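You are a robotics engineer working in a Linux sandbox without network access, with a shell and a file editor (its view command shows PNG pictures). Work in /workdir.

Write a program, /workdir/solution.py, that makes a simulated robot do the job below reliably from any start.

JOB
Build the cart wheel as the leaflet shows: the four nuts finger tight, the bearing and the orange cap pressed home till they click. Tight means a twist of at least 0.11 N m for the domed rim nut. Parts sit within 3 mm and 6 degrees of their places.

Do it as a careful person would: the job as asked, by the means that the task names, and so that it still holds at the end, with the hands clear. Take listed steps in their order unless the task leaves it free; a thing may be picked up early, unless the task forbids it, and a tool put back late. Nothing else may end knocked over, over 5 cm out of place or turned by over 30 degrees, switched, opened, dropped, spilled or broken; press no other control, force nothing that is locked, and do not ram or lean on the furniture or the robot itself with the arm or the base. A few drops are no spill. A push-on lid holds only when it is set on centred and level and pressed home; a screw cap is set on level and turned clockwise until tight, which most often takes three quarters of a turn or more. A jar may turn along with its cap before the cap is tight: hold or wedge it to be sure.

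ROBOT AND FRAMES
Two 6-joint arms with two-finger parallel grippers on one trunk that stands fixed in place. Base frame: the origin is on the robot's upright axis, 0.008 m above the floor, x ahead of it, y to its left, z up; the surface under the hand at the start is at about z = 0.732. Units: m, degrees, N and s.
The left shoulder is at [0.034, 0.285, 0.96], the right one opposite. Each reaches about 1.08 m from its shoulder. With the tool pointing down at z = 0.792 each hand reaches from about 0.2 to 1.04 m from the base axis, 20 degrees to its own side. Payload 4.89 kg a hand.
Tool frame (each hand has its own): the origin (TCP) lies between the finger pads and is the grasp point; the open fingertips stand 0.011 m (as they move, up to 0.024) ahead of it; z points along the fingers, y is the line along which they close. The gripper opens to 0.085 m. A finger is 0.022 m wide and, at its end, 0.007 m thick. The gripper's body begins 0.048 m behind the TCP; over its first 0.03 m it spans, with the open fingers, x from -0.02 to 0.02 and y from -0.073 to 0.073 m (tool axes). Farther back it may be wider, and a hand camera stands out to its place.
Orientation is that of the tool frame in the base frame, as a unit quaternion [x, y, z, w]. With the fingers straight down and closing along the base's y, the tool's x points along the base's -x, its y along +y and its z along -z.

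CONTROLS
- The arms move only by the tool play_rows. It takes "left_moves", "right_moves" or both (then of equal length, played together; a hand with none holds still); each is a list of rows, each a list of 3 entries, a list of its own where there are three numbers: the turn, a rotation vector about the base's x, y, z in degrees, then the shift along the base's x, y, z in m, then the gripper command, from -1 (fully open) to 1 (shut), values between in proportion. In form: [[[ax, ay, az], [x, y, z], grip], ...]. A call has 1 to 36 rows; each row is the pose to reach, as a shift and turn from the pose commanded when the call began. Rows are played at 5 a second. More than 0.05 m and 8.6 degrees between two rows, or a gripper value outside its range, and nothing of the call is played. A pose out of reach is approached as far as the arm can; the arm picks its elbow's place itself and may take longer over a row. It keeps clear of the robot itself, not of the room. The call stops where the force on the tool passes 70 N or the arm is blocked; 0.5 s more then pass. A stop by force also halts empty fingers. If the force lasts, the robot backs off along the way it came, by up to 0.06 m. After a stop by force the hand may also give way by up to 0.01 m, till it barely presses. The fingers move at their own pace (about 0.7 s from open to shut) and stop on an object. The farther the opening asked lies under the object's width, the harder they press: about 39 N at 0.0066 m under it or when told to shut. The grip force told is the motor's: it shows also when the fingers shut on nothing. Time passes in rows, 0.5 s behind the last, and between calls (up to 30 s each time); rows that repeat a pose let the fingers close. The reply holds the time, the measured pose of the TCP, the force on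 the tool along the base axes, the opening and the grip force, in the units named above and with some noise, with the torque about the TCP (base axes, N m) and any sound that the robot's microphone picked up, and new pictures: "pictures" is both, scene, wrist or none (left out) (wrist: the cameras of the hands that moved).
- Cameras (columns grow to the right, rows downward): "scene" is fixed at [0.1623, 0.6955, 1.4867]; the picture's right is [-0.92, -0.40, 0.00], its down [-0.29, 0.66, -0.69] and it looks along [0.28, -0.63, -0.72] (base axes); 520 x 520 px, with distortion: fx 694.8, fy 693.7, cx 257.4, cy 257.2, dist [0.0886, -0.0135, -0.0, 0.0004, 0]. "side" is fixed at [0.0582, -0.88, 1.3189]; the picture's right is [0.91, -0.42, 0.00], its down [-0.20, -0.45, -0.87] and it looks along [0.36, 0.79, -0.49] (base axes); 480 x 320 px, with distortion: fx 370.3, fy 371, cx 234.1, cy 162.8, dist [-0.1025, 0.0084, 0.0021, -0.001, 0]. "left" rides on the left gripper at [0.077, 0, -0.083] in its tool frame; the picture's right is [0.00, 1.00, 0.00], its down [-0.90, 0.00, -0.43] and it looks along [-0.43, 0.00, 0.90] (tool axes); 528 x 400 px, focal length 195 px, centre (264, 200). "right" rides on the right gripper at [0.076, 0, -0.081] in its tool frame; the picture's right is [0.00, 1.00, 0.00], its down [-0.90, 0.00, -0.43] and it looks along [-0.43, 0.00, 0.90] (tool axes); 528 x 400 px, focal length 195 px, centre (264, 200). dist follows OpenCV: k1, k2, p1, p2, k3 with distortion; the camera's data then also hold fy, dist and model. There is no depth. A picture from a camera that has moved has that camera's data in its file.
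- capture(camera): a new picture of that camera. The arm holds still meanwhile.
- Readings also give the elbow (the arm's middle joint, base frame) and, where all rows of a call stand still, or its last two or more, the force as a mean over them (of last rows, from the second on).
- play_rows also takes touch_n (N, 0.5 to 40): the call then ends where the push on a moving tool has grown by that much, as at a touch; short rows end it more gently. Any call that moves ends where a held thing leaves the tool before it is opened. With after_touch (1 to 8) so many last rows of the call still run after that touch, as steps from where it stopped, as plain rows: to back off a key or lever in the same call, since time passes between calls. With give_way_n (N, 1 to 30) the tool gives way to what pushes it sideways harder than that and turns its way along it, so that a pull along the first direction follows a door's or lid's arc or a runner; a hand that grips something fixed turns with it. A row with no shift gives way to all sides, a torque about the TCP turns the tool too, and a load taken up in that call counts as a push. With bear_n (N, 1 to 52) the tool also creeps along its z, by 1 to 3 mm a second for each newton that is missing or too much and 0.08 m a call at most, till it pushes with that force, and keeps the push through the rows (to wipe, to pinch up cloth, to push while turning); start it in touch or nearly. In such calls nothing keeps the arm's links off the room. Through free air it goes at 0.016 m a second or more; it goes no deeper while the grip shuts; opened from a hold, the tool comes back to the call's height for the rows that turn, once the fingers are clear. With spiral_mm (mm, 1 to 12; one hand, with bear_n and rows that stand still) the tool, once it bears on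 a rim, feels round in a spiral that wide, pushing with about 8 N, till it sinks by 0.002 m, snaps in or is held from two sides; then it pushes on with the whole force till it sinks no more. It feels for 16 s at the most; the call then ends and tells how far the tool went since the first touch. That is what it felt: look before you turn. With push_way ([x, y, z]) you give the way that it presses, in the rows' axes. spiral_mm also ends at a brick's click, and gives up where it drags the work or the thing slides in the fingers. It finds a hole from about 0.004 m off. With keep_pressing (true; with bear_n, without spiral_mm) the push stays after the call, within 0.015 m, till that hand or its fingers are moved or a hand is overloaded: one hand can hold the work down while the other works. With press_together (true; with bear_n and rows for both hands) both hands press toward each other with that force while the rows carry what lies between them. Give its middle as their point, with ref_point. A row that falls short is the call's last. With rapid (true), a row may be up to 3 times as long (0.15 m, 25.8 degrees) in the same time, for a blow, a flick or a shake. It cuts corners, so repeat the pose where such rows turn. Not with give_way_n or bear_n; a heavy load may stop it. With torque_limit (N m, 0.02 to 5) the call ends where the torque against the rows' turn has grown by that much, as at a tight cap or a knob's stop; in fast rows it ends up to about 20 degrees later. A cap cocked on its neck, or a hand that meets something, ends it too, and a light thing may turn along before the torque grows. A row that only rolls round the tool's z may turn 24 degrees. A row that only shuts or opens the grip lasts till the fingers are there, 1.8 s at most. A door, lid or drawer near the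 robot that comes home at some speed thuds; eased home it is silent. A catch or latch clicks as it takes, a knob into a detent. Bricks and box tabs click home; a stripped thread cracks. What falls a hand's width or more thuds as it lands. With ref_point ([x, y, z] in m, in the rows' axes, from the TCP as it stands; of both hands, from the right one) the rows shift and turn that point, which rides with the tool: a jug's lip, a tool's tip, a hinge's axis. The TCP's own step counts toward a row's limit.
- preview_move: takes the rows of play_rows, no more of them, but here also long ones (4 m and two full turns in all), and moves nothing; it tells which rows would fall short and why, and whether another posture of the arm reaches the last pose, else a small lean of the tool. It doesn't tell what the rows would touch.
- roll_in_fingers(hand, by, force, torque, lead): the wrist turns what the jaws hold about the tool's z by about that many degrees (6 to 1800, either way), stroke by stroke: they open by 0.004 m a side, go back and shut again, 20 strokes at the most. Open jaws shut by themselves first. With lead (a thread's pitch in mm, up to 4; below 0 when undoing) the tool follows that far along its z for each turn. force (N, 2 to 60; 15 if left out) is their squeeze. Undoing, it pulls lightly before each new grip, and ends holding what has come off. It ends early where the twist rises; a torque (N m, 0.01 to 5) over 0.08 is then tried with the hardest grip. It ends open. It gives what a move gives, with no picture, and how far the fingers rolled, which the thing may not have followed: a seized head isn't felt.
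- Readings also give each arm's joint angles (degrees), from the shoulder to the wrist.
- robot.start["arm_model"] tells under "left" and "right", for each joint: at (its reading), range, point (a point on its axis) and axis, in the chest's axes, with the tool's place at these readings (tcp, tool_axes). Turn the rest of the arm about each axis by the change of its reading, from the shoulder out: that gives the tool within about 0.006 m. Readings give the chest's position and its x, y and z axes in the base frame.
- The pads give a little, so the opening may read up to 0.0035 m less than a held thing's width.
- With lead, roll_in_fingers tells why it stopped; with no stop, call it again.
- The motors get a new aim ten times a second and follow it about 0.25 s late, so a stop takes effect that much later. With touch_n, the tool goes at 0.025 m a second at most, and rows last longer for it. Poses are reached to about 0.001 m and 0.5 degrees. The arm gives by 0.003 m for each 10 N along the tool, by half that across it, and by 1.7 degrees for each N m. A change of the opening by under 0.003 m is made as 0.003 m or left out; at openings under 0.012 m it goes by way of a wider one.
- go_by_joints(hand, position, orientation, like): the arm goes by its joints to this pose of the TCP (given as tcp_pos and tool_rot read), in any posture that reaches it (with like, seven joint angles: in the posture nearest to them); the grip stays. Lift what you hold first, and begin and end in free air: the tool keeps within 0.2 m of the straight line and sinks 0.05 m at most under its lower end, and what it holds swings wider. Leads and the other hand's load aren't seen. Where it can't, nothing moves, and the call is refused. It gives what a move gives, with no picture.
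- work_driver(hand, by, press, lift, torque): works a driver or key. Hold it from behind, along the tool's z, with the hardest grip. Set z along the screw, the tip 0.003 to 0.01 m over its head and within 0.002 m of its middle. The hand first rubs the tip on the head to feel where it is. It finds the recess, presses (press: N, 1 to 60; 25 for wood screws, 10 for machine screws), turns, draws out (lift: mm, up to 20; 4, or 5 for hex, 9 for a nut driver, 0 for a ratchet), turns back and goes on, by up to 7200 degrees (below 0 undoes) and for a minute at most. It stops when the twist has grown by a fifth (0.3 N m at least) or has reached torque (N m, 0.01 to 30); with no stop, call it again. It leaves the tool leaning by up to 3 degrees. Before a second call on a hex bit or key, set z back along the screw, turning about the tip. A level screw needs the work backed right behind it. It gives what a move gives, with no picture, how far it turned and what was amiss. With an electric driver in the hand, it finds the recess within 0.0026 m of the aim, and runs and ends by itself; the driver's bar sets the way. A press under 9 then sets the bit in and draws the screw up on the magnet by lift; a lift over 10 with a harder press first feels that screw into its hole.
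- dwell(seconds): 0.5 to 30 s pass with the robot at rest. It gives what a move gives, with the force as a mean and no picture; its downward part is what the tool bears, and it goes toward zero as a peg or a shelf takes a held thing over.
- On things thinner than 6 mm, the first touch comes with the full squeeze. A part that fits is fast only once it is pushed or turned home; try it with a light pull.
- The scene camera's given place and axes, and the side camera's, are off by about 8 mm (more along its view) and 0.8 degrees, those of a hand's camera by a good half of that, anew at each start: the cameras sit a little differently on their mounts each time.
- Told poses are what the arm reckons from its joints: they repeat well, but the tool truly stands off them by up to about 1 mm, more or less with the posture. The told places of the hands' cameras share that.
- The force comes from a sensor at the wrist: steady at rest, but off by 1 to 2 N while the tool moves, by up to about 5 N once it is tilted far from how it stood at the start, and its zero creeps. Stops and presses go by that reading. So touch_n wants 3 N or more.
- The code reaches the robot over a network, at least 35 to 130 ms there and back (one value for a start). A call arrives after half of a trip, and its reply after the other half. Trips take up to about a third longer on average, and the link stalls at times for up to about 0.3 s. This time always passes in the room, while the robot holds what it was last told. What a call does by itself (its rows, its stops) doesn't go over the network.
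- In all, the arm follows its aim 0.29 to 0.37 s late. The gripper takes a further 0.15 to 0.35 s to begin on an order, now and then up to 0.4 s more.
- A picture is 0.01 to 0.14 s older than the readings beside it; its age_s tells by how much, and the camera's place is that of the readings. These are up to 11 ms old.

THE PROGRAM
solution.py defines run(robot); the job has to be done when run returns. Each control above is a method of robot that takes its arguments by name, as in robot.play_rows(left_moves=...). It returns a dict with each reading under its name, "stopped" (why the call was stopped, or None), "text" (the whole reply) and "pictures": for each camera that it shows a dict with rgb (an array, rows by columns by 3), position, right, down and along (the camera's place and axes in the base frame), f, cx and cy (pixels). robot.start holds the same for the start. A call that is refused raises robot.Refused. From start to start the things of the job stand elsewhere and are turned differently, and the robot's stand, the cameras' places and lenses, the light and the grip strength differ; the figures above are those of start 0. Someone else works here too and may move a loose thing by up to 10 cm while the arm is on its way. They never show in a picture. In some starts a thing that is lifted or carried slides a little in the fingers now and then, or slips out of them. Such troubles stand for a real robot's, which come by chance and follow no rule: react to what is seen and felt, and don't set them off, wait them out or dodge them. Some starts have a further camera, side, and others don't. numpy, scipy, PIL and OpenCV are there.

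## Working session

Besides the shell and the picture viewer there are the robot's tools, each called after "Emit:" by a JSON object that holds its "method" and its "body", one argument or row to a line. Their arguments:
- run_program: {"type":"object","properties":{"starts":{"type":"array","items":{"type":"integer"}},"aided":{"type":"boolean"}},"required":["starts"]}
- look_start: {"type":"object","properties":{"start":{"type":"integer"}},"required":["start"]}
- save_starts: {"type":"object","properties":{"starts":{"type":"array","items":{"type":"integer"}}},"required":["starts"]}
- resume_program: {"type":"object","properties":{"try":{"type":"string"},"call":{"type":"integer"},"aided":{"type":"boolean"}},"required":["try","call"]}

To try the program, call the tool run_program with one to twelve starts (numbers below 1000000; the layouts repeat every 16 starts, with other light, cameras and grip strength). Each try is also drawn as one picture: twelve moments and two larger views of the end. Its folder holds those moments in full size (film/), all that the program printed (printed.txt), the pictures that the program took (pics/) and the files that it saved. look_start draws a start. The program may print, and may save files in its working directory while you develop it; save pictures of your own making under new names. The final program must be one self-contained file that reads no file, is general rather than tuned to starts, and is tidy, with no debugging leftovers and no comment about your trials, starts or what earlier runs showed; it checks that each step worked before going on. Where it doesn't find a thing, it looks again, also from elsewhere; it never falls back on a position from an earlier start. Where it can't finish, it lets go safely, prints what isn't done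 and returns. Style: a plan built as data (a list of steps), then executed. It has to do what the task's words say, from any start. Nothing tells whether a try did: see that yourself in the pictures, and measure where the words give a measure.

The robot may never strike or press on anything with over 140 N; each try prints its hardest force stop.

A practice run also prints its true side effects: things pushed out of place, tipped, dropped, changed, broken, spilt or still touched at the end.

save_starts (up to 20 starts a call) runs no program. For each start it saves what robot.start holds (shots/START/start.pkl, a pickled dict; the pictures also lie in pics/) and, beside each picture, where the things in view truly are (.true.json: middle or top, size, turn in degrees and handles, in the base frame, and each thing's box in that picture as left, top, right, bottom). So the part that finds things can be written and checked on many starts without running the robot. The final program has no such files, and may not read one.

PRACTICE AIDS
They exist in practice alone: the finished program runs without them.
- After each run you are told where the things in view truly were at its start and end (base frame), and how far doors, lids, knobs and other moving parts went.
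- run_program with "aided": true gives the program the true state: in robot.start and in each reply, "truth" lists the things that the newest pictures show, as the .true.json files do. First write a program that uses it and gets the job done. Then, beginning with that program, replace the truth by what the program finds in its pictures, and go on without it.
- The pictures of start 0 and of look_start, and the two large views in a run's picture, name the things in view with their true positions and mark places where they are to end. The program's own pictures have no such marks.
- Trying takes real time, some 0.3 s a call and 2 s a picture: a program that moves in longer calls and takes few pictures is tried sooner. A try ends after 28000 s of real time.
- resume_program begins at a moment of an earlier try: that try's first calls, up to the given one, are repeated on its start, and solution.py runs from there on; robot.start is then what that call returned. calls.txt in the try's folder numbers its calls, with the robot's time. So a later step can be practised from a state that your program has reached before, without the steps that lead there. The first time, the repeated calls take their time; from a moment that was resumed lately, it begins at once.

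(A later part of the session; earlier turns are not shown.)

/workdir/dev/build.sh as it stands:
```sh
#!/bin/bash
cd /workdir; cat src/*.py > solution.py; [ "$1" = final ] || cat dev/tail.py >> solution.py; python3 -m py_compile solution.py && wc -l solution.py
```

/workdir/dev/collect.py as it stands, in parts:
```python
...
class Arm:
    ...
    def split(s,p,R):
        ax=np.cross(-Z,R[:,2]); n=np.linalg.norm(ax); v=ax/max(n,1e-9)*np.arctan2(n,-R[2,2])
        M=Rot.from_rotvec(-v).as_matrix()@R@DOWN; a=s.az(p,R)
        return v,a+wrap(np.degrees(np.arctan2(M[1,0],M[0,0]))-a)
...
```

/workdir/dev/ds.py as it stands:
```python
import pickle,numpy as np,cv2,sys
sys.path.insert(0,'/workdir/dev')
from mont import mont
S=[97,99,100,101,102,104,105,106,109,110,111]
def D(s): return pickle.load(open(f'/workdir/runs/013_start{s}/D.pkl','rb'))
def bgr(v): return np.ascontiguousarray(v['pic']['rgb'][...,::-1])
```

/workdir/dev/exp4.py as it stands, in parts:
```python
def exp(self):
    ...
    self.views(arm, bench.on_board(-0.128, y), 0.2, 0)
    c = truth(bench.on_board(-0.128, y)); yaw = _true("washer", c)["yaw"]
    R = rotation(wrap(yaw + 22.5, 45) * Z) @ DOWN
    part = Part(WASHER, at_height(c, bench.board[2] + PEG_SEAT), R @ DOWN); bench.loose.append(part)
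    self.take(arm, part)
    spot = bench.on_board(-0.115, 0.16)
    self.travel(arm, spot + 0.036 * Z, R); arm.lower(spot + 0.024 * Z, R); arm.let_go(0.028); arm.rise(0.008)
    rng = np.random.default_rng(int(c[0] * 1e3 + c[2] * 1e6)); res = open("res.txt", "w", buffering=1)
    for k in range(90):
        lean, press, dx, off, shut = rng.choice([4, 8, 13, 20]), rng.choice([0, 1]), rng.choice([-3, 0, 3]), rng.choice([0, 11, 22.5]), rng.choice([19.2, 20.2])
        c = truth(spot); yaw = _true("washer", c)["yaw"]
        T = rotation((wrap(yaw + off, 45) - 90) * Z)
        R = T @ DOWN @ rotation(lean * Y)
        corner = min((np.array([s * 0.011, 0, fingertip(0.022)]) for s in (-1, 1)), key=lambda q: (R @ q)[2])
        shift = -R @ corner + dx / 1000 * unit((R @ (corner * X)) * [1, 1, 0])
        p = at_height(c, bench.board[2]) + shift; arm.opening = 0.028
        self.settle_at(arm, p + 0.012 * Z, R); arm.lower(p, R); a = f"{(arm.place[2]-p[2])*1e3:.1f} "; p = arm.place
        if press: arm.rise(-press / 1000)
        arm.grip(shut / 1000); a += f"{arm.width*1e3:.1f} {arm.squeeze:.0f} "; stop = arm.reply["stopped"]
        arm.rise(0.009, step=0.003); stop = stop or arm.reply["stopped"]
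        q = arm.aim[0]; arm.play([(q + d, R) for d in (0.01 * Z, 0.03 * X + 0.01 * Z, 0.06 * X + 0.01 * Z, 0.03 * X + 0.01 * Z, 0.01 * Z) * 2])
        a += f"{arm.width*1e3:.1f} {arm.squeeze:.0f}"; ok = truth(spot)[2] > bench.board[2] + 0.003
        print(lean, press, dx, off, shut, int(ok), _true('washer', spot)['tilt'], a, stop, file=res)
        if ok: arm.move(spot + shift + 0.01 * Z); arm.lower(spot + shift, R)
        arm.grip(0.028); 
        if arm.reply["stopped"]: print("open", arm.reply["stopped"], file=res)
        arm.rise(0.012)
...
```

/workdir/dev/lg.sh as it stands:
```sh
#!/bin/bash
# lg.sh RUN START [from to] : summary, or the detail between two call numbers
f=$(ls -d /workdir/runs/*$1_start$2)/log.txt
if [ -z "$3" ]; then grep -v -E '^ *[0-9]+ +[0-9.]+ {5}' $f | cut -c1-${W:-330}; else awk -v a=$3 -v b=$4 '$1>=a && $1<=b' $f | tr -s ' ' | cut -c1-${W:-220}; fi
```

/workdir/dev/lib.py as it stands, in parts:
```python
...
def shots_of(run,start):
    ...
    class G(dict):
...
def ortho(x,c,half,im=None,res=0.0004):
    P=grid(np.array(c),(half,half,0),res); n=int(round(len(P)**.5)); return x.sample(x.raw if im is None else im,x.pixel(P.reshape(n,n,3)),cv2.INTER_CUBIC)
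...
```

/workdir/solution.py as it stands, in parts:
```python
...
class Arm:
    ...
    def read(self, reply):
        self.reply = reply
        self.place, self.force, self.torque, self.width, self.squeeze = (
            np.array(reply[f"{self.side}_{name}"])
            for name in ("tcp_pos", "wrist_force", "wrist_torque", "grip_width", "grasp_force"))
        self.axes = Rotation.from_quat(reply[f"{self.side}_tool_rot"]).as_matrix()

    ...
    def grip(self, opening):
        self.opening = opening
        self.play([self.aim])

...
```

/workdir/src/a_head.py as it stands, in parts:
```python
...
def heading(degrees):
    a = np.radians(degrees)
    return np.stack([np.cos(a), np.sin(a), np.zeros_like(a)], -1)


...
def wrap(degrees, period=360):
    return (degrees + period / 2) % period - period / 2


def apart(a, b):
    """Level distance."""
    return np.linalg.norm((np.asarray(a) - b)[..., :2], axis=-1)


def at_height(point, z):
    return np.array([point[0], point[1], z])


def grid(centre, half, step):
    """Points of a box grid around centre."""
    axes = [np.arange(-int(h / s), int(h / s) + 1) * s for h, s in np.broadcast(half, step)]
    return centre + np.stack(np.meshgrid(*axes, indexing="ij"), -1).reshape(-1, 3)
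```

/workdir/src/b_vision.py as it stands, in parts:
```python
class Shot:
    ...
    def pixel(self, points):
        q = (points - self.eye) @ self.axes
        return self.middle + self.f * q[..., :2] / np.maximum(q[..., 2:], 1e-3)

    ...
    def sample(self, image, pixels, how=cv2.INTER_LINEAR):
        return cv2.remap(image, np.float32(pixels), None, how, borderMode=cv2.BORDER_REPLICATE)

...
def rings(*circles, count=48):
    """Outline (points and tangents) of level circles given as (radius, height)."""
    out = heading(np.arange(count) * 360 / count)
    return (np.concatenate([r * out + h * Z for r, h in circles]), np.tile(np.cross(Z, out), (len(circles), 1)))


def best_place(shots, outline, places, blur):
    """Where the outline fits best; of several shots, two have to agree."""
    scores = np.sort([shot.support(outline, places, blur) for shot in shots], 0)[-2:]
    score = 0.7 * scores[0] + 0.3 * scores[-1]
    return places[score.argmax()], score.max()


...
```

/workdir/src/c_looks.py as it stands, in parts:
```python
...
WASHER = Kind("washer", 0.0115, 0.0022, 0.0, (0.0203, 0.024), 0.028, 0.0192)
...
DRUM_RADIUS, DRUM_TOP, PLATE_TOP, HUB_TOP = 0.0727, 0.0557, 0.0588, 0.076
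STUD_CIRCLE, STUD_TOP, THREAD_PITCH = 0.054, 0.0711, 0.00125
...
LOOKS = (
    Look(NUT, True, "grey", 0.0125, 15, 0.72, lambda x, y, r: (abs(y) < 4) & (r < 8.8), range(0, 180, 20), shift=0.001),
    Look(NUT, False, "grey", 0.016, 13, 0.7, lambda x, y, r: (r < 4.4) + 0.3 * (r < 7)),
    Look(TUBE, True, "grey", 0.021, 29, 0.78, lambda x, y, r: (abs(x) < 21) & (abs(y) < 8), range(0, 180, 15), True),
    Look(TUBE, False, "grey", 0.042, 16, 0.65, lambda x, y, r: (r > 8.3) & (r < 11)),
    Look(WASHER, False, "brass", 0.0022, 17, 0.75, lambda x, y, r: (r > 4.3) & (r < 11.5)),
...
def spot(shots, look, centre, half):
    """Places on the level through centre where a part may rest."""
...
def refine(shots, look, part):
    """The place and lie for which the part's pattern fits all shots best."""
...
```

```bash
cd /workdir && cat > dev/res.py <<'EOF'
import glob,sys,numpy as np
L=[(f[-14:-8],l.split()) for f in glob.glob(f'/workdir/runs/{sys.argv[1]}*/res.txt') for l in open(f)]
for f,l in L:
    if 'force' in l: print(f,' '.join(l)[:130])
A=np.array([[float(x) for x in l[:12]] for f,l in L if l[0]!='open']); F=np.array([f for f,l in L if l[0]!='open'])
for i,n in enumerate('lean press dx off shut'.split()):
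    print(n,' '.join(f"{v}:{int(A[A[:,i]==v,5].sum())}/{(A[:,i]==v).sum()}" for v in np.unique(A[:,i])))
print([(f,A[F==f,5].mean().round(2)) for f in set(F)])
for le in np.unique(A[:,0]):
    print(le,' '.join(f"dx{v},p{p}:{int(A[m,5].sum())}/{m.sum()}" for v in np.unique(A[:,2]) for p in np.unique(A[:,1]) for m in [(A[:,0]==le)&(A[:,2]==v)&(A[:,1]==p)]), 'tilt',A[(A[:,0]==le)&(A[:,5]==1),6].max())
EOF
python3 dev/res.py 028
```

```text
art101 4 0 3 22.5 19.2 0 0 -0.6 29.2 0 19.1 0 stopped in row 1 (right hand): the force on the tool passed its limit at 74 N (the readings
lean 4.0:29/94 8.0:26/94 13.0:21/73 20.0:27/99
press 0.0:37/162 1.0:66/198
dx -3.0:37/130 0.0:37/117 3.0:29/113
off 0.0:0/121 11.0:1/116 22.5:102/123
shut 19.2:40/174 20.2:63/186
[(np.str_('tart99'), np.float64(0.24)), (np.str_('tart97'), np.float64(0.3)), (np.str_('art101'), np.float64(0.33)), (np.str_('art118'), np.float64(0.27))]
4.0 dx-3.0,p0.0:3/12 dx-3.0,p1.0:6/19 dx0.0,p0.0:1/8 dx0.0,p1.0:5/18 dx3.0,p0.0:5/19 dx3.0,p1.0:9/18 tilt 6.0
8.0 dx-3.0,p0.0:3/15 dx-3.0,p1.0:8/16 dx0.0,p0.0:1/17 dx0.0,p1.0:10/22 dx3.0,p0.0:2/10 dx3.0,p1.0:2/14 tilt 2.0
13.0 dx-3.0,p0.0:6/17 dx-3.0,p1.0:3/15 dx0.0,p0.0:6/13 dx0.0,p1.0:4/14 dx3.0,p0.0:0/9 dx3.0,p1.0:2/5 tilt 1.0
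20.0 dx-3.0,p0.0:2/17 dx-3.0,p1.0:6/19 dx0.0,p0.0:5/8 dx0.0,p1.0:5/17 dx3.0,p0.0:3/17 dx3.0,p1.0:6/21 tilt 1.0
```

```bash
cd /workdir && cat >> dev/res.py <<'EOF'
B=A[A[:,3]==22.5]
for i,n in enumerate('lean press dx off shut'.split()):
    print('flats',n,' '.join(f"{v}:{int(B[B[:,i]==v,5].sum())}/{(B[:,i]==v).sum()}" for v in np.unique(B[:,i])))
EOF
python3 dev/res.py 028 | grep flats; echo; awk '$4=="22.5" && $6==0' runs/028*/res.txt | cut -c1-60 | head -24; echo; awk '$4!="22.5"' runs/028_start97/res.txt | cut -c1-60 | head -16
```

```text
flats lean 4.0:29/37 8.0:25/35 13.0:21/22 20.0:27/29
flats press 0.0:37/53 1.0:65/70
flats dx -3.0:37/41 0.0:36/47 3.0:29/35
flats off 22.5:102/123
flats shut 19.2:39/57 20.2:63/66

8 0 0 22.5 19.2 0 0 -0.6 20.8 37 19.1 0 None
8 0 0 22.5 19.2 0 0 -0.2 20.8 42 19.5 0 None
4 0 3 22.5 19.2 0 0 -0.6 29.2 0 19.1 0 stopped in row 1 (rig
4 0 3 22.5 19.2 0 0 -0.6 20.8 41 19.1 0 None
8 0 0 22.5 19.2 0 0 -0.3 20.8 41 19.5 0 None
8 0 -3 22.5 19.2 0 0 -0.5 20.8 35 19.1 0 None
8 0 -3 22.5 20.2 0 0 -0.7 20.8 1 20.5 0 None
4 0 0 22.5 20.2 0 0 -0.7 20.8 2 20.1 0 None
4 0 3 22.5 19.2 0 0 -0.4 20.8 17 19.5 0 None
20 1 0 22.5 19.2 0 0 -0.4 20.8 17 18.8 0 None
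13 0 -3 22.5 19.2 0 0 -0.4 20.8 21 19.2 0 None
4 0 0 22.5 19.2 0 0 -0.6 20.8 21 19.2 0 None
4 1 3 22.5 19.2 0 0 -0.4 21.1 6 19.2 0 None
20 0 3 22.5 19.2 0 0 -0.5 20.9 37 19.2 0 None
4 0 0 22.5 19.2 0 0 -0.5 20.9 18 18.7 0 None
8 1 0 22.5 19.2 0 0 -0.6 21.1 9 19.2 0 None
8 1 0 22.5 20.2 0 0 -0.6 21.1 2 19.9 0 None
8 0 3 22.5 19.2 0 0 -0.5 20.9 46 19.7 0 None
8 0 -3 22.5 19.2 0 0 -0.6 20.9 19 19.7 0 None
8 0 0 22.5 19.2 0 0 -0.6 18.7 0 18.7 0 None
4 1 0 22.5 19.2 0 0 -0.6 19.2 0 19.2 0 None

8 1 3 11.0 20.2 0 0 -0.2 16.4 2 20.0 0 None
13 1 -3 0.0 20.2 0 0 -0.5 20.4 1 20.0 0 None
4 0 0 11.0 19.2 0 0 -0.2 19.6 0 19.2 0 None
20 0 -3 0.0 19.2 0 0 -0.4 20.0 0 19.2 0 None
20 1 3 11.0 20.2 0 0 -0.3 20.8 1 20.4 0 None
20 1 -3 0.0 19.2 0 0 -0.3 19.2 0 19.2 0 None
20 0 3 11.0 20.2 0 0 -0.5 20.8 0 20.8 0 None
8 1 0 0.0 20.2 0 0 -0.5 20.8 1 20.4 0 None
20 1 3 0.0 19.2 0 0 -0.4 19.6 1 19.2 0 None
8 1 -3 11.0 19.2 0 0 -0.5 19.2 0 19.2 0 None
13 0 3 11.0 19.2 0 0 -0.5 19.6 2 19.2 0 None
8 1 -3 0.0 20.2 0 0 -0.5 20.0 1 19.6 0 None
20 0 3 11.0 19.2 0 0 -0.3 18.8 0 18.8 0 None
8 0 -3 0.0 19.2 0 0 -0.3 19.6 1 19.2 0 None
8 1 0 0.0 19.2 0 0 -0.3 18.8 0 18.8 0 None
20 0 3 11.0 19.2 0 0 -0.5 18.8 0 18.8 0 None
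```

```bash
cd /workdir && W=150 dev/lg.sh 026 112 54 62; W=150 dev/lg.sh 026 114 148 158; cat dev/lib.py | head -50; sed -n 1,40p dev/t10.py
```

```text
 54 87.0 glide<travel r 7 [-127.7 42.7 49.7] F [ 1. 0. -1.] Tz=0.02 w=28.6/0 
 55 88.4 glide<settle_at r 3 [-127.7 42.9 48.6] F [ 0. -0. -0.] Tz=-0.01 w=28.6/0 
 56 90.5 lower<take r 7 [-128.5 42.9 28.3] F [ 1. -0. -1.] Tz=0.01 w=28.6/0 
 57 92.0 grip<take r 1 [-128.5 42.8 28.2] F [ 0. -0. -1.] Tz=0.0 w=21.1/18 
 58 93.3 move<rise r 3 [-128.3 43.6 37.3] F [ 0. 0. -1.] Tz=0.0 w=21.1/18 held[-0.3 0. -0.8] tilt=0 
 60 97.4 glide<travel r 16 [-120.6 380.1 36.4] F [ 1. -1. -0.] Tz=0.02 w=21.1/18 held[ 0.3 0.3 -1.7] tilt=1 
 61 99.4 lower<put_down r 10 [-119.7 379.6 24. ] F [ 0. -0. 0.] Tz=0.02 w=21.1/18 held[-0.3 0.1 -2.1] tilt=1 the force on the tool changed by as much 
 62 100.7 grip<let_go r 1 [-119.7 379.7 24. ] F [ 0. 0. -0.] Tz=0.02 w=32.3/0 
 148 245.2 glide<settle_at r 3 [-128.8 104.8 48.5] F [ 0. -0. -0.] Tz=0.01 w=28.5/0 
 149 247.3 lower<take r 7 [-127.7 105.2 28. ] F [ 0. -0. -1.] Tz=0.01 w=28.5/0 
 150 248.4 grip<take r 1 [-127.8 105.1 28. ] F [-0. 0. -0.] Tz=0.02 w=21.3/19 
 151 249.7 move<rise r 3 [-127.2 105.4 36.9] F [-0. -0. -1.] Tz=-0.02 w=21.3/19 held[-0.4 0.2 0.6] tilt=0 
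 153 252.6 glide<travel r 11 [-37.3 39.5 97.9] F [ 0. 0. -0.] Tz=0.01 w=21.3/19 held[-0.6 0.4 -3.4] tilt=0 
 154 253.9 glide<settle_at r 3 [-36.6 38.7 98.2] F [-0. 0. -0.] Tz=0.0 w=21.3/19 held[-0.2 0.3 -3.1] tilt=0 
 155 256.0 lower<insert r 7 [-37.8 38.6 86.6] F [-0. 0. 0.] Tz=0.0 w=21.3/19 held[-0.3 0.1 -2.7] tilt=0 
 156 257.7 lower<insert r 5 [-37.8 38.7 83.2] F [-1. 0. 0.] Tz=0.0 w=21.3/19 held[-0.2 0.2 -3.1] tilt=0 the force on the tool changed by as much as wa
 156 257.7 insert 7.0 of 7.2
 157 259.0 grip<let_go r 1 [-37.8 38.7 83.2] F [-0. 0. 0.] Tz=0.01 w=32.3/0 
 158 260.1 move<rise r 2 [-37.6 38.6 113.7] F [-0. 0. -1.] Tz=-0.01 w=32.3/0 
 158 260.1 STEP fit_washer 2
import sys,time,glob; sys.path.insert(0,'/workdir/dev')
from ds import *
exec(''.join(open(f).read() for f in sorted(glob.glob('/workdir/src/*.py'))))
np.set_printoptions(precision=1,suppress=True,linewidth=190)
M=pickle.load(open('/workdir/dev/M.pkl','rb'))
def setup(s):
    d=D(s); top=M[s,'cal'][:3]; zb=top[2]-0.0557
    wood=np.median(d['sur2']['pic']['rgb'][60:228].reshape(-1,3),0)
    return d,top,zb,lambda k:Shot(d[k]['pic'],M[s,'cal'][3:],wood)
def shots_of(run,start):
    out={}
    with open(glob.glob(f'/workdir/runs/*{run}_start{start}/shots.pkl')[0],'rb') as f:
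        while True:
            try: n,pic,mount,wood,truth,b=pickle.load(f)
            except EOFError: break
            out[n]=(pic,mount,wood,truth,b)
    class G(dict):
        def __call__(s,n):
            pic,mount,wood,truth,b=s[n]; x=Shot(dict(pic,rgb=cv2.imdecode(pic['rgb'],1)),mount,wood); x.truth=truth; x.b=b; x.raw=np.ascontiguousarray(cv2.imdecode(pic['rgb'],1)[...,::-1]); return x
    return G(out)
def ortho(x,c,half,im=None,res=0.0004):
    P=grid(np.array(c),(half,half,0),res); n=int(round(len(P)**.5)); return x.sample(x.raw if im is None else im,x.pixel(P.reshape(n,n,3)),cv2.INTER_CUBIC)
def g8(a,k=300): return np.clip(128+k*a,0,255).astype(np.uint8)
from lib import *
import collections,re
R=collections.defaultdict(list)
only=sys.argv[2] if len(sys.argv)>2 else ''
for run in sys.argv[1].split(','):
  for f in sorted(glob.glob(f'/workdir/runs/{run}_start*')):
    s=f.split('start')[-1]; G=shots_of(run,s)
    for l in open(f+'/log.txt'):
        if '  inspect' not in l: continue
        n=int(l.split()[0]); shots=[G(k) for k in sorted(G) if k<=n][-3:] if 0 else [G(k) for k in sorted(k for k in G if k<=n)[-3:]]
        eye=np.mean([x.eye for x in shots],0); zb=shots[0].b[0][2]
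        for t in shots[-1].truth:
            name=t['name'].split()[-1]
            if name in('nut','washer','tube','bearing','cap') and only in name and apart(t['centre'],eye)<0.045:
                c=[refine(shots,L,x) for L in LOOKS for z in(zb+.004,zb-0.008) for x in spot(shots,L,at_height(t['centre'],z),0.012)]
                c.sort(key=lambda x:-x.score)
                if not c or c[0].kind.name.split()[-1]!=name: print('MISS',run,s,n,name,c and (c[0].kind.name,round(c[0].score,2))); continue
                b=c[0]; o=max([x.score for x in c if (x.kind,x.lying)!=(b.kind,b.lying)],default=0)
                if b.lying!=(50<t['tilt']<130): print('STANCE',run,s,n,name,t['tilt'],round(b.score,2),round(o,2)); continue
                e=(b.foot-at_height(t['centre'],t['foot_top_z'][0]))*1e3
                if b.lean()<9: R[b.kind.name,b.lying].append([b.score,b.score-o,np.hypot(*e[:2]),e[2]])
np.set_printoptions(precision=2)
for k,v in R.items(): v=np.array(v); print(k,len(v),'min',v.min(0),'mean',v.mean(0),'max',v.max(0))
```

```bash
cd /workdir/dev && cat > t11.py <<'EOF'
from lib import *
def octagon(shots, foot, mode):
    turns = np.arange(0, 360, 3.0)
    tot=0
    for shot in shots:
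        radii=np.arange(0.0100,0.0121,0.0005)
        P=foot+0.002*Z+radii[:,None,None]*heading(turns)
        if mode=='rgb':
            v=shot.sample(shot.rgb,shot.pixel(P),cv2.INTER_CUBIC).mean(0)
            a,b=(shot.sample(shot.rgb,shot.pixel(foot+0.002*Z+r*heading(turns))[None])[0] for r in (0.0088,0.0132))
            d=a-b; f=((v-b)*d).sum(1)/((d*d).sum(1)+10**2)-0.5*(d*d).sum(1)/((d*d).sum(1)+10**2)
            tot+=(np.clip(f,-.5,.5)*np.exp(8j*np.radians(turns))).mean()
        elif mode=='edge':
            pass
    return np.degrees(np.angle(tot))/8, abs(tot)/len(shots)
def outline(foot,turn):
    n=heading(turn+22.5+45*np.arange(8)); t=np.cross(Z,n)
    return np.concatenate([foot+0.002*Z+0.0106*n+s*t for s in np.linspace(-.003,.003,5)]),np.tile(t,(5,1))
def grad(shots,foot):
    tot=0
    for shot in shots:
        P=grid(foot+0.002*Z,(0.015,0.015,0),0.0004); n=int(round(len(P)**.5)); P=P.reshape(n,n,3)
        im=shot.sample(shot.tone,shot.pixel(P),cv2.INTER_CUBIC)
        g=cv2.Scharr(im,-1,0,1)+1j*cv2.Scharr(im,-1,1,0); m=abs(apart(P,foot)-0.011)<0.0016
        tot+=(g**8/(abs(g)**7+1e-12))[m].sum()/abs(g)[m].sum()
    return np.degrees(np.angle(tot))/8+22.5, abs(tot)/len(shots)
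R=[];ims=[]
for run in sys.argv[1].split(','):
  for f in sorted(glob.glob(f'/workdir/runs/{run}_start*')):
    s=f.split('start')[-1]; G=shots_of(run,s)
    for l in open(f+'/log.txt'):
        if '  inspect' not in l or 'washer' not in l: continue
        n=int(l.split()[0]); shots=[G(k) for k in sorted(k for k in G if k<=n)[-3:]]
        eye=np.mean([x.eye for x in shots],0); zb=shots[0].b[0][2]
        for t in shots[-1].truth:
            if 'washer' in t['name'] and apart(t['centre'],eye)<0.045 and t['foot_top_z'][0]<zb+0.003:
                c=[refine(shots,L,x) for L in LOOKS if L.kind is WASHER for x in spot(shots,L,at_height(t['centre'],t['foot_top_z'][0]+.004),0.012)]
                if not c: continue
                b=max(c,key=lambda x:x.score)
                a,m=octagon(shots,b.foot,'rgb'); a2,m2=grad(shots,b.foot)
                R.append([int(s),wrap(a-t['yaw'],45),m*100,wrap(a2-t['yaw'],45),m2*100]); ims.append(ortho(shots[0],b.foot+.002*Z,0.016,res=0.00025))
R=np.array(R); print(len(R)); 
for k in (1,3): print(np.percentile(abs(R[:,k]),[50,75,90,95,100]),np.percentile(R[:,k+1],[5,50]))
cv2.imwrite('/tmp/a.png',np.vstack([np.hstack(ims[::2][i*8:i*8+8]) for i in range(min(3,len(ims)//16))]))
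EOF
python3 t11.py 025,026
```

```text
49
[ 9.7 15.3 20.1 20.7 22.2] [0.2 0.7]
[ 8.1 16.  20.9 21.5 22.2] [1.4 3.6]
```

View /tmp/a.png

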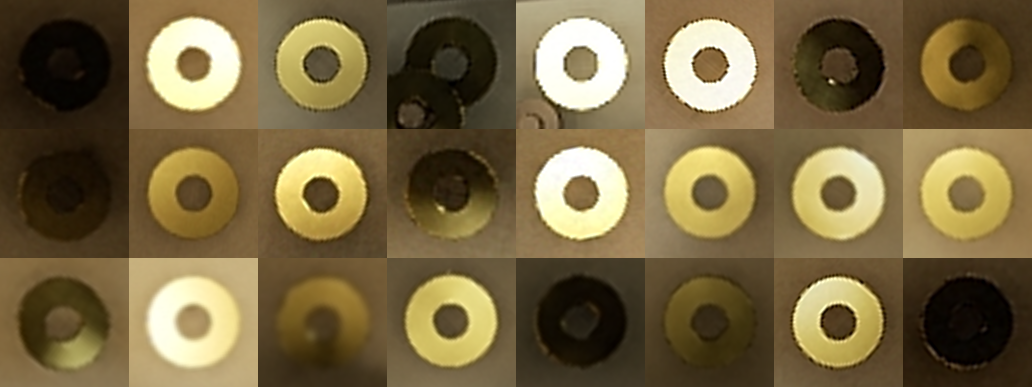

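```bash
cd /workdir && awk '$4=="22.5" && $6==1 && $5=="20.2" && $1>10 {printf "p%s:%s/%s>%s/%s ", $2,$9,$10,$11,$12}' runs/028*/res.txt; python3 - <<'EOF'
s=open('/workdir/dev/exp4.py').read()
s=s.replace('rng.choice([4, 8, 13, 20]), rng.choice([0, 1]), rng.choice([-3, 0, 3]), rng.choice([0, 11, 22.5]), rng.choice([19.2, 20.2])','rng.choice([6, 13, 25]), rng.choice([1, 2.5]), rng.choice([-2, 0]), rng.choice([0, 7.5, 15, 22.5, 30, 37.5]), rng.choice([0, 0.5, 1.0, 1.5])')
s=s.replace('arm.grip(shut / 1000)','arm.grip((22.95 * np.cos(np.radians(wrap(off, 45))) - shut) / 1000)').replace('range(90)','range(150)')
open('/workdir/dev/exp5.py','w').write(s)
EOF
dev/build.sh && cat dev/exp5.py >> solution.py
```

```text
p1:21.2/2>21.2/3 p1:21.2/1>21.2/1 p1:21.2/10>20.8/9 p0:21.2/2>21.2/3 p1:21.2/4>21.2/3 p1:21.2/4>21.2/4 p0:21.1/2>21.1/3 p0:21.1/2>21.1/3 p0:21.1/2>21.1/2 p0:20.8/3>21.1/2 p0:21.2/1>21.2/2 p0:21.2/3>20.8/3 p1:21.2/2>21.2/1 p1:21.2/1>21.2/1 p0:21.2/1>21.2/1 p0:21.2/1>21.2/1 p1:21.2/2>21.2/2 p1:21.2/8>21.2/8 p1:21.2/1>21.2/0 p0:21.2/3>21.2/2 p1:21.1/12>21.1/12 p0:21.1/3>21.1/3 p0:21.1/4>20.9/3 p1:21.1/4>21.1/4 p0:21.1/2>21.1/2 p0:21.1/2>21.1/2 p1:20.9/9>20.9/8 p0:21.1/1>21.1/1 p0:21.1/3>21.1/2 p1:21.1/4>21.1/4 1389 solution.py
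```

Emit:
{"method": "run_program", "body": {
  "starts": [97,99,101],
  "aided": true
}}

```text
start 97: the program ran to its end; ended at 2445 s after 1463 calls; force stops 0; side effects: none; picture: runs/029_start97/film.png
truly, at the start (base frame, m): flat-free tyre middle [0.527, 0.362, 0.774], turned 14.0 degrees; rim face plate middle [0.603, -0.207, 0.755], turned -64.0 degrees; bearing spacer tube middle [0.434, -0.446, 0.746], turned 8.0 degrees; rim washer middle [0.38, 0.122, 0.758], turned -84.0 degrees; rim washer middle [0.386, 0.061, 0.758], turned -84.0 degrees; rim washer middle [0.392, -0.001, 0.758], turned -84.0 degrees; rim washer middle [0.398, -0.063, 0.758], turned -84.0 degrees; wheel bearing middle [0.665, -0.395, 0.749], turned 7.0 degrees; hub dust cap middle [0.512, -0.458, 0.742], turned 66.0 degrees; domed rim nut middle [0.377, -0.324, 0.742], turned 100.0 degrees; domed rim nut middle [0.401, -0.218, 0.754], turned 78.0 degrees; domed rim nut middle [0.453, -0.098, 0.754], turned -13.0 degrees; domed rim nut middle [0.41, -0.373, 0.754], turned 138.0 degrees; wheel rim middle [0.518, 0.03, 0.786], turned -84.0 degrees; cart wheel kit board middle [0.518, 0.03, 0.752], turned -84.0 degrees; cart wheel leaflet middle [0.825, 0.156, 0.869], turned -83.0 degrees
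truly, at the end (base frame, m): flat-free tyre middle [0.528, 0.362, 0.774], turned 14.0 degrees; rim face plate middle [0.604, -0.207, 0.755], turned -64.0 degrees; bearing spacer tube middle [0.434, -0.446, 0.746], turned 8.0 degrees; rim washer middle [0.388, 0.174, 0.749], turned -128.0 degrees; rim washer middle [0.386, 0.061, 0.758], turned -84.0 degrees; rim washer middle [0.392, -0.001, 0.758], turned -84.0 degrees; rim washer middle [0.398, -0.062, 0.758], turned -84.0 degrees; wheel bearing middle [0.665, -0.396, 0.749], turned 7.0 degrees; hub dust cap middle [0.512, -0.458, 0.742], turned 66.0 degrees; domed rim nut middle [0.377, -0.324, 0.742], turned 100.0 degrees; domed rim nut middle [0.402, -0.218, 0.754], turned 78.0 degrees; domed rim nut middle [0.453, -0.098, 0.754], turned -13.0 degrees; domed rim nut middle [0.41, -0.373, 0.754], turned 138.0 degrees; wheel rim middle [0.518, 0.031, 0.786], turned -84.0 degrees; cart wheel kit board middle [0.518, 0.031, 0.752], turned -84.0 degrees; kingpin cap middle [0.464, 0.171, 0.39], turned -84.0 degrees
The wheel is built.

start 99: the program ran to its end; ended at 2431 s after 1448 calls; force stops 0; side effects: none; picture: runs/029_start99/film.png
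truly, at the start (base frame, m): flat-free tyre middle [0.718, 0.361, 0.776], turned -125.0 degrees; rim face plate middle [0.843, -0.207, 0.757], turned -64.0 degrees; bearing spacer tube middle [0.896, -0.357, 0.771], turned 171.0 degrees; rim washer middle [0.619, 0.123, 0.76], turned -84.0 degrees; rim washer middle [0.625, 0.061, 0.76], turned -84.0 degrees; rim washer middle [0.632, 0.0, 0.76], turned -84.0 degrees; rim washer middle [0.638, -0.062, 0.76], turned -84.0 degrees; wheel bearing middle [0.926, -0.442, 0.744], turned -141.0 degrees; hub dust cap middle [0.719, -0.486, 0.744], turned 11.0 degrees; domed rim nut middle [0.589, -0.112, 0.744], turned -145.0 degrees; domed rim nut middle [0.858, -0.439, 0.744], turned -41.0 degrees; domed rim nut middle [0.699, -0.089, 0.756], turned -173.0 degrees; domed rim nut middle [0.674, -0.368, 0.756], turned -83.0 degrees; wheel rim middle [0.757, 0.031, 0.788], turned -84.0 degrees; cart wheel kit board middle [0.757, 0.031, 0.754], turned -84.0 degrees
truly, at the end (base frame, m): flat-free tyre middle [0.719, 0.361, 0.776], turned -125.0 degrees; rim face plate middle [0.843, -0.206, 0.757], turned -64.0 degrees; bearing spacer tube middle [0.896, -0.357, 0.771], turned 171.0 degrees; rim washer middle [0.626, 0.176, 0.751], turned -130.0 degrees; rim washer middle [0.626, 0.062, 0.76], turned -84.0 degrees; rim washer middle [0.632, 0.0, 0.76], turned -84.0 degrees; rim washer middle [0.638, -0.062, 0.76], turned -84.0 degrees; wheel bearing middle [0.926, -0.442, 0.744], turned -141.0 degrees; hub dust cap middle [0.719, -0.486, 0.744], turned 11.0 degrees; domed rim nut middle [0.589, -0.112, 0.744], turned -145.0 degrees; domed rim nut middle [0.858, -0.439, 0.744], turned -41.0 degrees; domed rim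 nut middle [0.699, -0.089, 0.756], turned -173.0 degrees; domed rim nut middle [0.674, -0.368, 0.756], turned -83.0 degrees; wheel rim middle [0.757, 0.031, 0.788], turned -84.0 degrees; cart wheel kit board middle [0.757, 0.031, 0.754], turned -84.0 degrees; kingpin cap middle [0.703, 0.171, 0.392], turned -84.0 degrees
The wheel is built.

start 101: the program ran to its end; ended at 2443 s after 1447 calls; force stops 2, the hardest at 70 N; side effects: none; picture: runs/029_start101/film.png
truly, at the start (base frame, m): flat-free tyre middle [0.453, 0.375, 0.781], turned 133.0 degrees; rim face plate middle [0.503, -0.206, 0.762], turned -72.0 degrees; bearing spacer tube middle [0.33, -0.264, 0.776], turned -105.0 degrees; rim washer middle [0.327, 0.151, 0.765], turned -92.0 degrees; rim washer middle [0.325, 0.089, 0.765], turned -92.0 degrees; rim washer middle [0.322, 0.027, 0.765], turned -92.0 degrees; rim washer middle [0.32, -0.035, 0.765], turned -92.0 degrees; wheel bearing middle [0.564, -0.386, 0.761], turned 156.0 degrees; hub dust cap middle [0.468, -0.458, 0.749], turned -4.0 degrees; domed rim nut middle [0.372, -0.108, 0.761], turned 156.0 degrees; domed rim nut middle [0.383, -0.431, 0.749], turned -46.0 degrees; domed rim nut middle [0.279, 0.121, 0.749], turned -170.0 degrees; domed rim nut middle [0.33, -0.203, 0.761], turned -107.0 degrees; wheel rim middle [0.451, 0.041, 0.793], turned -92.0 degrees; cart wheel leaflet middle [0.799, -0.021, 0.876], turned -108.0 degrees; cart wheel kit board middle [0.451, 0.041, 0.759], turned -92.0 degrees
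truly, at the end (base frame, m): flat-free tyre middle [0.454, 0.376, 0.781], turned 133.0 degrees; rim face plate middle [0.503, -0.206, 0.762], turned -72.0 degrees; bearing spacer tube middle [0.33, -0.264, 0.776], turned -105.0 degrees; rim washer middle [0.345, 0.202, 0.756], turned -51.0 degrees; rim washer middle [0.325, 0.09, 0.765], turned -92.0 degrees; rim washer middle [0.322, 0.028, 0.765], turned -92.0 degrees; rim washer middle [0.32, -0.034, 0.765], turned -92.0 degrees; wheel bearing middle [0.565, -0.385, 0.761], turned 156.0 degrees; hub dust cap middle [0.468, -0.458, 0.749], turned -4.0 degrees; domed rim nut middle [0.372, -0.107, 0.761], turned 156.0 degrees; domed rim nut middle [0.383, -0.431, 0.749], turned -46.0 degrees; domed rim nut middle [0.279, 0.121, 0.749], turned -170.0 degrees; domed rim nut middle [0.33, -0.203, 0.761], turned -107.0 degrees; wheel rim middle [0.451, 0.042, 0.793], turned -92.0 degrees; cart wheel kit board middle [0.451, 0.042, 0.759], turned -92.0 degrees
The wheel is built.
```

```bash
cd /workdir && cat >> dev/res.py <<'EOF'
def tab(i,j):
    for u in np.unique(A[:,i]): print('T',u,' '.join(f"{v}:{int(A[m,5].sum())}/{m.sum()}" for v in np.unique(A[:,j]) for m in [(A[:,i]==u)&(A[:,j]==v)]))
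tab(4,3);tab(0,3);tab(2,3)
EOF
python3 dev/res.py 029 | grep -v -E "^flats|tilt"
```

```text
art101 25 2.5 -2 7.5 1.0 0 0 -0.6 21.6 0 21.6 0 stopped in row 1 (right hand): the force on the tool passed its limit at 70 N (the readin
art101 6 2.5 -2 15.0 1.0 0 0 -0.5 21.2 0 21.2 0 stopped in row 1 (right hand): the force on the tool passed its limit at 70 N (the readin
lean 6.0:27/148 13.0:26/154 25.0:33/148
press 1.0:40/208 2.5:46/242
dx -2.0:44/243 0.0:42/207
off 0.0:3/81 7.5:4/63 15.0:13/75 22.5:52/71 30.0:13/78 37.5:1/82
shut 0.0:19/109 0.5:16/116 1.0:27/128 1.5:24/97
[(np.str_('art101'), np.float64(0.17)), (np.str_('tart97'), np.float64(0.22)), (np.str_('tart99'), np.float64(0.19))]
T 0.0 0.0:0/17 7.5:1/15 15.0:2/15 22.5:13/21 30.0:3/19 37.5:0/22
T 0.5 0.0:2/20 7.5:1/17 15.0:1/23 22.5:10/13 30.0:2/22 37.5:0/21
T 1.0 0.0:1/29 7.5:1/13 15.0:3/21 22.5:18/20 30.0:4/25 37.5:0/20
T 1.5 0.0:0/15 7.5:1/18 15.0:7/16 22.5:11/17 30.0:4/12 37.5:1/19
T 6.0 0.0:2/32 7.5:2/18 15.0:6/21 22.5:14/23 30.0:3/23 37.5:0/31
T 13.0 0.0:1/28 7.5:0/22 15.0:3/24 22.5:19/22 30.0:3/33 37.5:0/25
T 25.0 0.0:0/21 7.5:2/23 15.0:4/30 22.5:19/26 30.0:7/22 37.5:1/26
T -2.0 0.0:0/47 7.5:2/37 15.0:10/46 22.5:23/31 30.0:8/35 37.5:1/47
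T 0.0 0.0:3/34 7.5:2/26 15.0:3/29 22.5:29/40 30.0:5/43 37.5:0/35
```

```bash
cd /workdir && cat > dev/held.py <<'EOF'
import glob,re,sys
for f in sorted(sum((glob.glob(f'/workdir/runs/{r}_start*/log.txt') for r in sys.argv[1].split(',')),[])):
    out=[];step=''
    for l in open(f):
        if 'STEP' in l: step=l.split()[3].replace('fit_','')[:4]
        m=re.search(r'held\[(.*?)\] tilt=(\d+)',l)
        if m and 'glide<settle_at' in l:
            v=[float(x) for x in m.group(1).split()]
            if max(abs(v[0]),abs(v[1]))>1.4 or abs(v[2])>2 or 3<int(m.group(2))<177: out.append(f"{l.split()[0]}{step}({v[0]:.0f},{v[1]:.0f},{v[2]:.0f};{m.group(2)})")
    print(f.split('/')[-2][4:],*out)
EOF
python3 dev/held.py 025,026
```

```text
start104 400nut(-2,-0,-0;1)
start97 154wash(0,0,-4;7)
start112 116plat(2,0,0;0) 137wash(-1,0,-3;1) 239wash(2,0,-0;0) 255wash(-1,0,-4;1)
start114 116plat(3,-0,1;3) 154wash(-0,0,-3;0) 202wash(2,-0,0;1) 465nut(-2,1,1;1)
start115
start116 132plat(-4,0,-0;5) 285wash(2,0,0;0)
start117 116plat(3,-0,0;3)
start118 87tyre(-2,-0,1;1) 116plat(4,0,1;4) 595nut(-2,0,-1;0)
start119 116plat(-3,-1,1;5)
start121 132plat(2,-0,1;3) 611tube(-2,-1,0;0)
```

```bash
cd /workdir && grep -B3 "fell short" runs/026*/log.txt | grep -v "^--" | sed 's/runs.026_start//; s/log.txt//' | tr -s ' ' | cut -c1-200 | sed -n '1,12p;25,40p'; n=$(grep -m1 "fell short" runs/026_start116/log.txt | awk '{print $1}'); grep -E "^ *$n\b" runs/026_start116/calls.txt | cut -c1-200
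```

```text
116/- 319 490.1 move<rise r 3 [-137.2 -142.1 33.9] F [ 0. 0. -1.] Tz=-0.03 w=15.1/47 held[-0. -0. -0.4] tilt=90 
116/- 320 490.1 preview right hand would fall short: row 6, 7 (row 6: the arm would meet the robot's body; short by 0.013 m and 57.0 degrees; another post
116/- 322 493.2 glide<travel r 31 [-125. -173.4 53.6] F [-0. 0. -0.] Tz=-0.02 w=15.1/47 held[ 0.1 0. -0.2] tilt=106 right hand out of reach, approached as far as th 
116/: 322 493.2 TROUBLE fit_nut the right hand fell short of its aim
116/- 339 517.3 move<rise r 3 [-116.6 -186.8 34.5] F [-0. 0. 0.] Tz=-0.02 w=14.8/47 held[-0.7 0. -0.7] tilt=90 
116/- 340 517.3 preview right hand would fall short: row 5, 6 (row 5: the arm would meet the robot's body; short by 0.006 m and 45.0 degrees; another post
116/- 342 520.0 glide<travel r 26 [-111.6 -202.2 54. ] F [-0. 1. -0.] Tz=-0.03 w=14.8/47 held[ 0. -0.1 -0.7] tilt=103 right hand out of reach, approached as far as th 
116/: 342 520.0 TROUBLE fit_nut the right hand fell short of its aim
116/- 359 544.8 move<rise r 3 [-117.3 -205.9 33.9] F [-0. -0. -1.] Tz=-0.01 w=14.8/47 held[-1.5 -0. -0.2] tilt=90 
116/- 360 544.8 preview right hand would fall short: row 5, 6 (row 5: the arm would meet the robot's body; short by 0.002 m and 47.0 degrees; another post
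116/- 362 547.3 glide<travel r 26 [-112.8 -213.8 54. ] F [0. 0. 0.] Tz=-0.02 w=14.8/46 held[-0.5 0.2 -0.7] tilt=103 right hand out of reach, approached as far as th 
116/: 362 547.3 TROUBLE fit_nut the right hand fell short of its aim
322 493.2 s play_rows
```

```bash
cd /workdir/dev && cat > t12.py <<'EOF'
from lib import *
ims=[]
for run in sys.argv[1].split(','):
  for f in sorted(glob.glob(f'/workdir/runs/{run}_start*')):
    s=f.split('start')[-1]; G=shots_of(run,s); out=[]
    ns=[int(l.split()[0]) for l in open(f+'/log.txt') if '  measure_wheel' in l]
    for n in ns[1:3]:
        shots=[G(k) for k in sorted(k for k in G if k<=n)[-3:]]
        c,turn=G(min(k for k in G if k>n)).b
        row=[]
        for k in range(4):
            st=c+STUD_CIRCLE*heading(turn+90*k)
            o=rings((0.0115,PLATE_TOP+0.002),count=36); P=grid(st,(0.0015,0.0015,0),0.0005)
            sc=best_place(shots,o,P,1)[1]
            there=any('washer' in t['name'] and apart(t['centre'],st)<0.004 for x in shots for t in x.truth)
            row.append(f"{sc:.2f}{'-+'[there]}")
        out.append(' '.join(row))
    if len(ns)>2: ims.append(ortho(shots[0],c+0.061*Z,0.075,res=0.0006))
    print(s,' | '.join(out))
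ims=ims[:8]+[ims[0]*0]*(8-len(ims))
cv2.imwrite('/tmp/a.png',np.vstack([np.hstack(ims[:4]),np.hstack(ims[4:8])]))
EOF
python3 t12.py 025,026
```

```text
104 0.12- 0.01- 0.03- 0.14- | 0.89+ 0.92+ 0.89+ 0.90+
97 0.08- 0.03- 0.03- 0.07- | 0.87+ 0.86+ 0.89+ 0.92+
112 0.06- 0.02- 0.04- 0.13- | 0.85+ 0.85+ 0.87+ 0.85+
114 0.06- 0.02- 0.05- 0.02- | 0.91+ 0.87+ 0.92+ 0.91+
115 0.08- 0.03- 0.03- 0.11- | 0.89+ 0.82+ 0.81+ 0.87+
116 0.11- 0.05- 0.03- 0.08- | 0.91+ 0.83+ 0.85+ 0.88+
117 0.05- 0.02- 0.04- 0.08-
118 0.09- 0.05- 0.05- 0.14- | 0.89+ 0.86+ 0.90+ 0.91+
119 0.05- 0.01- 0.05- 0.08-
121 0.06- 0.02- 0.04- 0.10- | 0.89+ 0.82+ 0.89+ 0.92+
```

View /tmp/a.png

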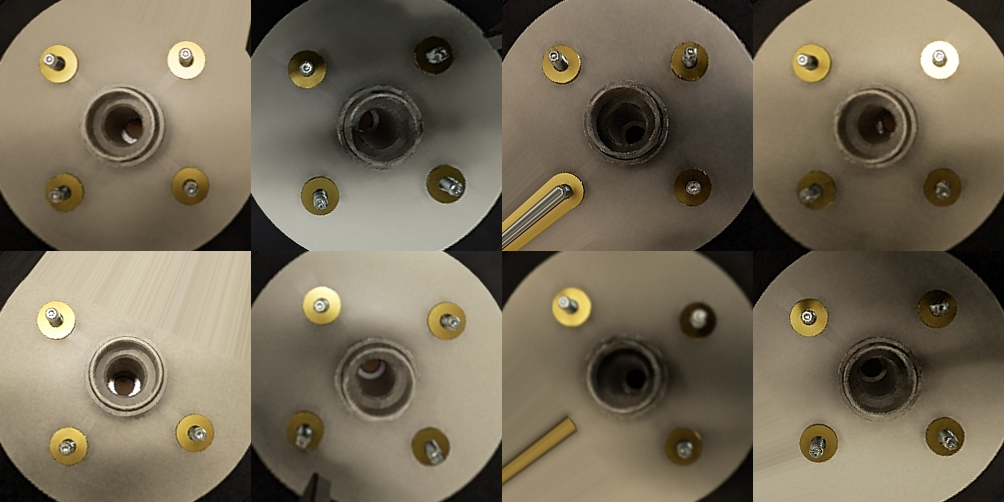

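```bash
cd /workdir && cat > dev/nuts.py <<'EOF'
import glob,re,sys
for f in sorted(sum((glob.glob(f'/workdir/runs/{r}_start*/log.txt') for r in sys.argv[1].split(',')),[])):
    out=[];step='';z=None;n=0;sp=0
    for l in open(f):
        if 'STEP' in l:
            if z: out.append(f"{d}{'s'*sp}:{z0:.1f}>{z:.1f}/{n}/{T}")
            step=l.split()[3]; z=None;n=0;sp=0
        if step!='fit_nut': continue
        m=re.search(r'\[(.*?)\] F',l)
        if re.search(r'insert<fit_nut',l): sp+=1
        if m and 'insert' in l: z0=float(m.group(1).split()[2])
        if '  insert ' in l: d=l.split()[3]
        if m and 'twist' in l: z=float(m.group(1).split()[2]); T=re.search(r'Tz=(\S+)',l).group(1)
        if 'grip<screw_down' in l: n+=1
    print(f.split('/')[-2][4:],*out)
EOF
python3 dev/nuts.py 025,026; n=$(grep -m1 "twist" runs/026_start115/log.txt | awk '{print $1}'); W=130 dev/lg.sh 026 115 $((n-4)) $((n+5)); W=130 dev/lg.sh 026 115 $((n+22)) $((n+34))
```

```text
start104 3.2:94.4>87.9/7/0.25 3.2s:94.4>87.4/7/0.2 3.2:94.4>87.4/7/-0.22 3.2s:94.4>86.9/7/-0.21
start97 4.1:93.5>86.7/7/-0.25 2.7:94.9>87.7/7/0.23 1.9:95.7>89.1/8/-0.22 2.9s:94.7>87.2/7/0.25
start112 3.0:94.6>87.9/7/0.2 2.9s:94.7>88.0/7/0.26 3.3s:94.3>87.5/7/-0.26 3.0s:94.6>87.2/7/0.23
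start114 2.8:94.8>87.4/7/-0.23 2.9:94.7>87.7/7/0.26 3.3s:94.3>87.2/7/-0.23 3.0s:94.6>87.6/7/-0.21
start115 3.2:94.4>87.8/7/-0.28 3.2s:94.4>87.3/7/-0.26 3.0:94.6>88.6/8/0.23 3.0s:94.6>87.6/7/-0.24
start116
start117
start118 3.0:94.6>87.7/7/-0.26 2.8s:94.8>86.9/7/-0.2 3.3s:94.3>87.4/7/0.23 2.5:95.1>89.1/8/0.2
start119
start121 3.1:94.5>88.0/7/-0.21 3.1s:94.5>86.8/7/0.2 3.0:94.6>87.6/7/0.21 3.0s:94.6>87.1/7/0.21
 353 561.7 glide<travel r 26 [ 38.5 38.4 105.7] F [1. 0. 0.] Tz=0.02 w=12.8/39 held[-0.2 0.5 -1.2] tilt=0 
 354 563.0 glide<settle_at r 3 [ 37.9 39.4 105.5] F [ 0. -0. 0.] Tz=0.01 w=12.8/39 held[-0.5 0.4 -1.4] tilt=0 
 355 565.2 lower<insert r 7 [38.2 38.5 94.4] F [0. 0. 1.] Tz=0.01 w=12.8/39 held[ 0.2 -0.4 -1.5] tilt=0 the force on the tool chan
 355 565.2 insert 3.2 of 3.0
 356 569.0 twist<screw_down r 13 [38. 38.9 93.5] F [4. 3. 0.] Tz=0.04 w=12.8/39 held[ 0.2 0.3 -0.4] tilt=0 
 357 571.5 grip<let_go r 1 [38. 38.9 93.5] F [0. 0. 1.] Tz=0.03 w=21.1/0 
 358 574.8 twist<screw_down r 13 [37.2 38.5 94. ] F [0. 0. 0.] Tz=0.01 w=21.1/0 
 359 576.2 grip<screw_down r 1 [37.3 38.6 94.1] F [0. 0. 0.] Tz=0.02 w=12.8/39 held[ 1. -0.3 0.2] tilt=0 
 360 579.5 twist<screw_down r 13 [37.7 38.3 93.1] F [-0. 0. -0.] Tz=0.02 w=12.8/39 held[0.9 0.2 0.2] tilt=0 
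 361 580.9 grip<let_go r 1 [37.7 38.3 93.2] F [ 0. -0. -0.] Tz=0.01 w=21.1/0 
 378 624.8 twist<screw_down r 13 [37.8 38.7 88.5] F [ 0. -0. 0.] Tz=0.01 w=21.1/0 
 379 626.2 grip<screw_down r 1 [37.8 38.6 88.5] F [ 0. -0. 0.] Tz=0.02 w=12.8/39 held[ 0.5 -0.4 -0.4] tilt=0 
 380 629.6 twist<screw_down r 13 [37.8 38.4 87.8] F [-0. -0. 1.] Tz=0.02 w=12.8/39 held[ 0.7 0.2 -0.1] tilt=0 
 381 631.1 grip<let_go r 1 [37.7 38.4 87.8] F [ 0. -0. 0.] Tz=0.0 w=21.1/0 
 382 634.5 twist<screw_down r 13 [37.6 38.5 88. ] F [0. 0. 0.] Tz=0.01 w=21.1/0 
 383 635.9 grip<screw_down r 1 [37.6 38.5 88. ] F [0. 0. 0.] Tz=0.02 w=12.8/38 held[ 0.7 -0.5 0.1] tilt=0 
 384 637.4 twist<screw_down r 13 [37.8 38.7 87.8] F [0. 0. 0.] Tz=-0.28 w=13.1/38 held[-0.1 -0.6 -0.1] tilt=0 the torque grew by t
 385 638.8 grip<let_go r 1 [37.8 38.7 87.8] F [0. 0. 0.] Tz=0.0 w=23.2/0 
 386 639.9 move<rise r 2 [ 37.6 38.6 117.7] F [ 0. -0. -0.] Tz=-0.01 w=23.2/0 
 386 639.9 STEP fit_nut 2
 388 642.4 glide<travel r 8 [ -90.7 -227.9 76.4] F [0. 0. 0.] Tz=0.01 w=23.2/0 PIC
 389 644.0 glide<travel r 4 [ -76.3 -173.9 75.8] F [ 0. -1. -0.] Tz=0.02 w=23.2/0 PIC
 390 645.6 glide<travel r 4 [-129.1 -187.6 76. ] F [1. 0. 0.] Tz=0.0 w=23.2/0 PIC
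 390 645.6 inspect <nut lying [-100. -260. 0.] lean=0 s=0.92 err=[-0.3 0.6 -0.9] dyaw=-89 tilt=90>
```

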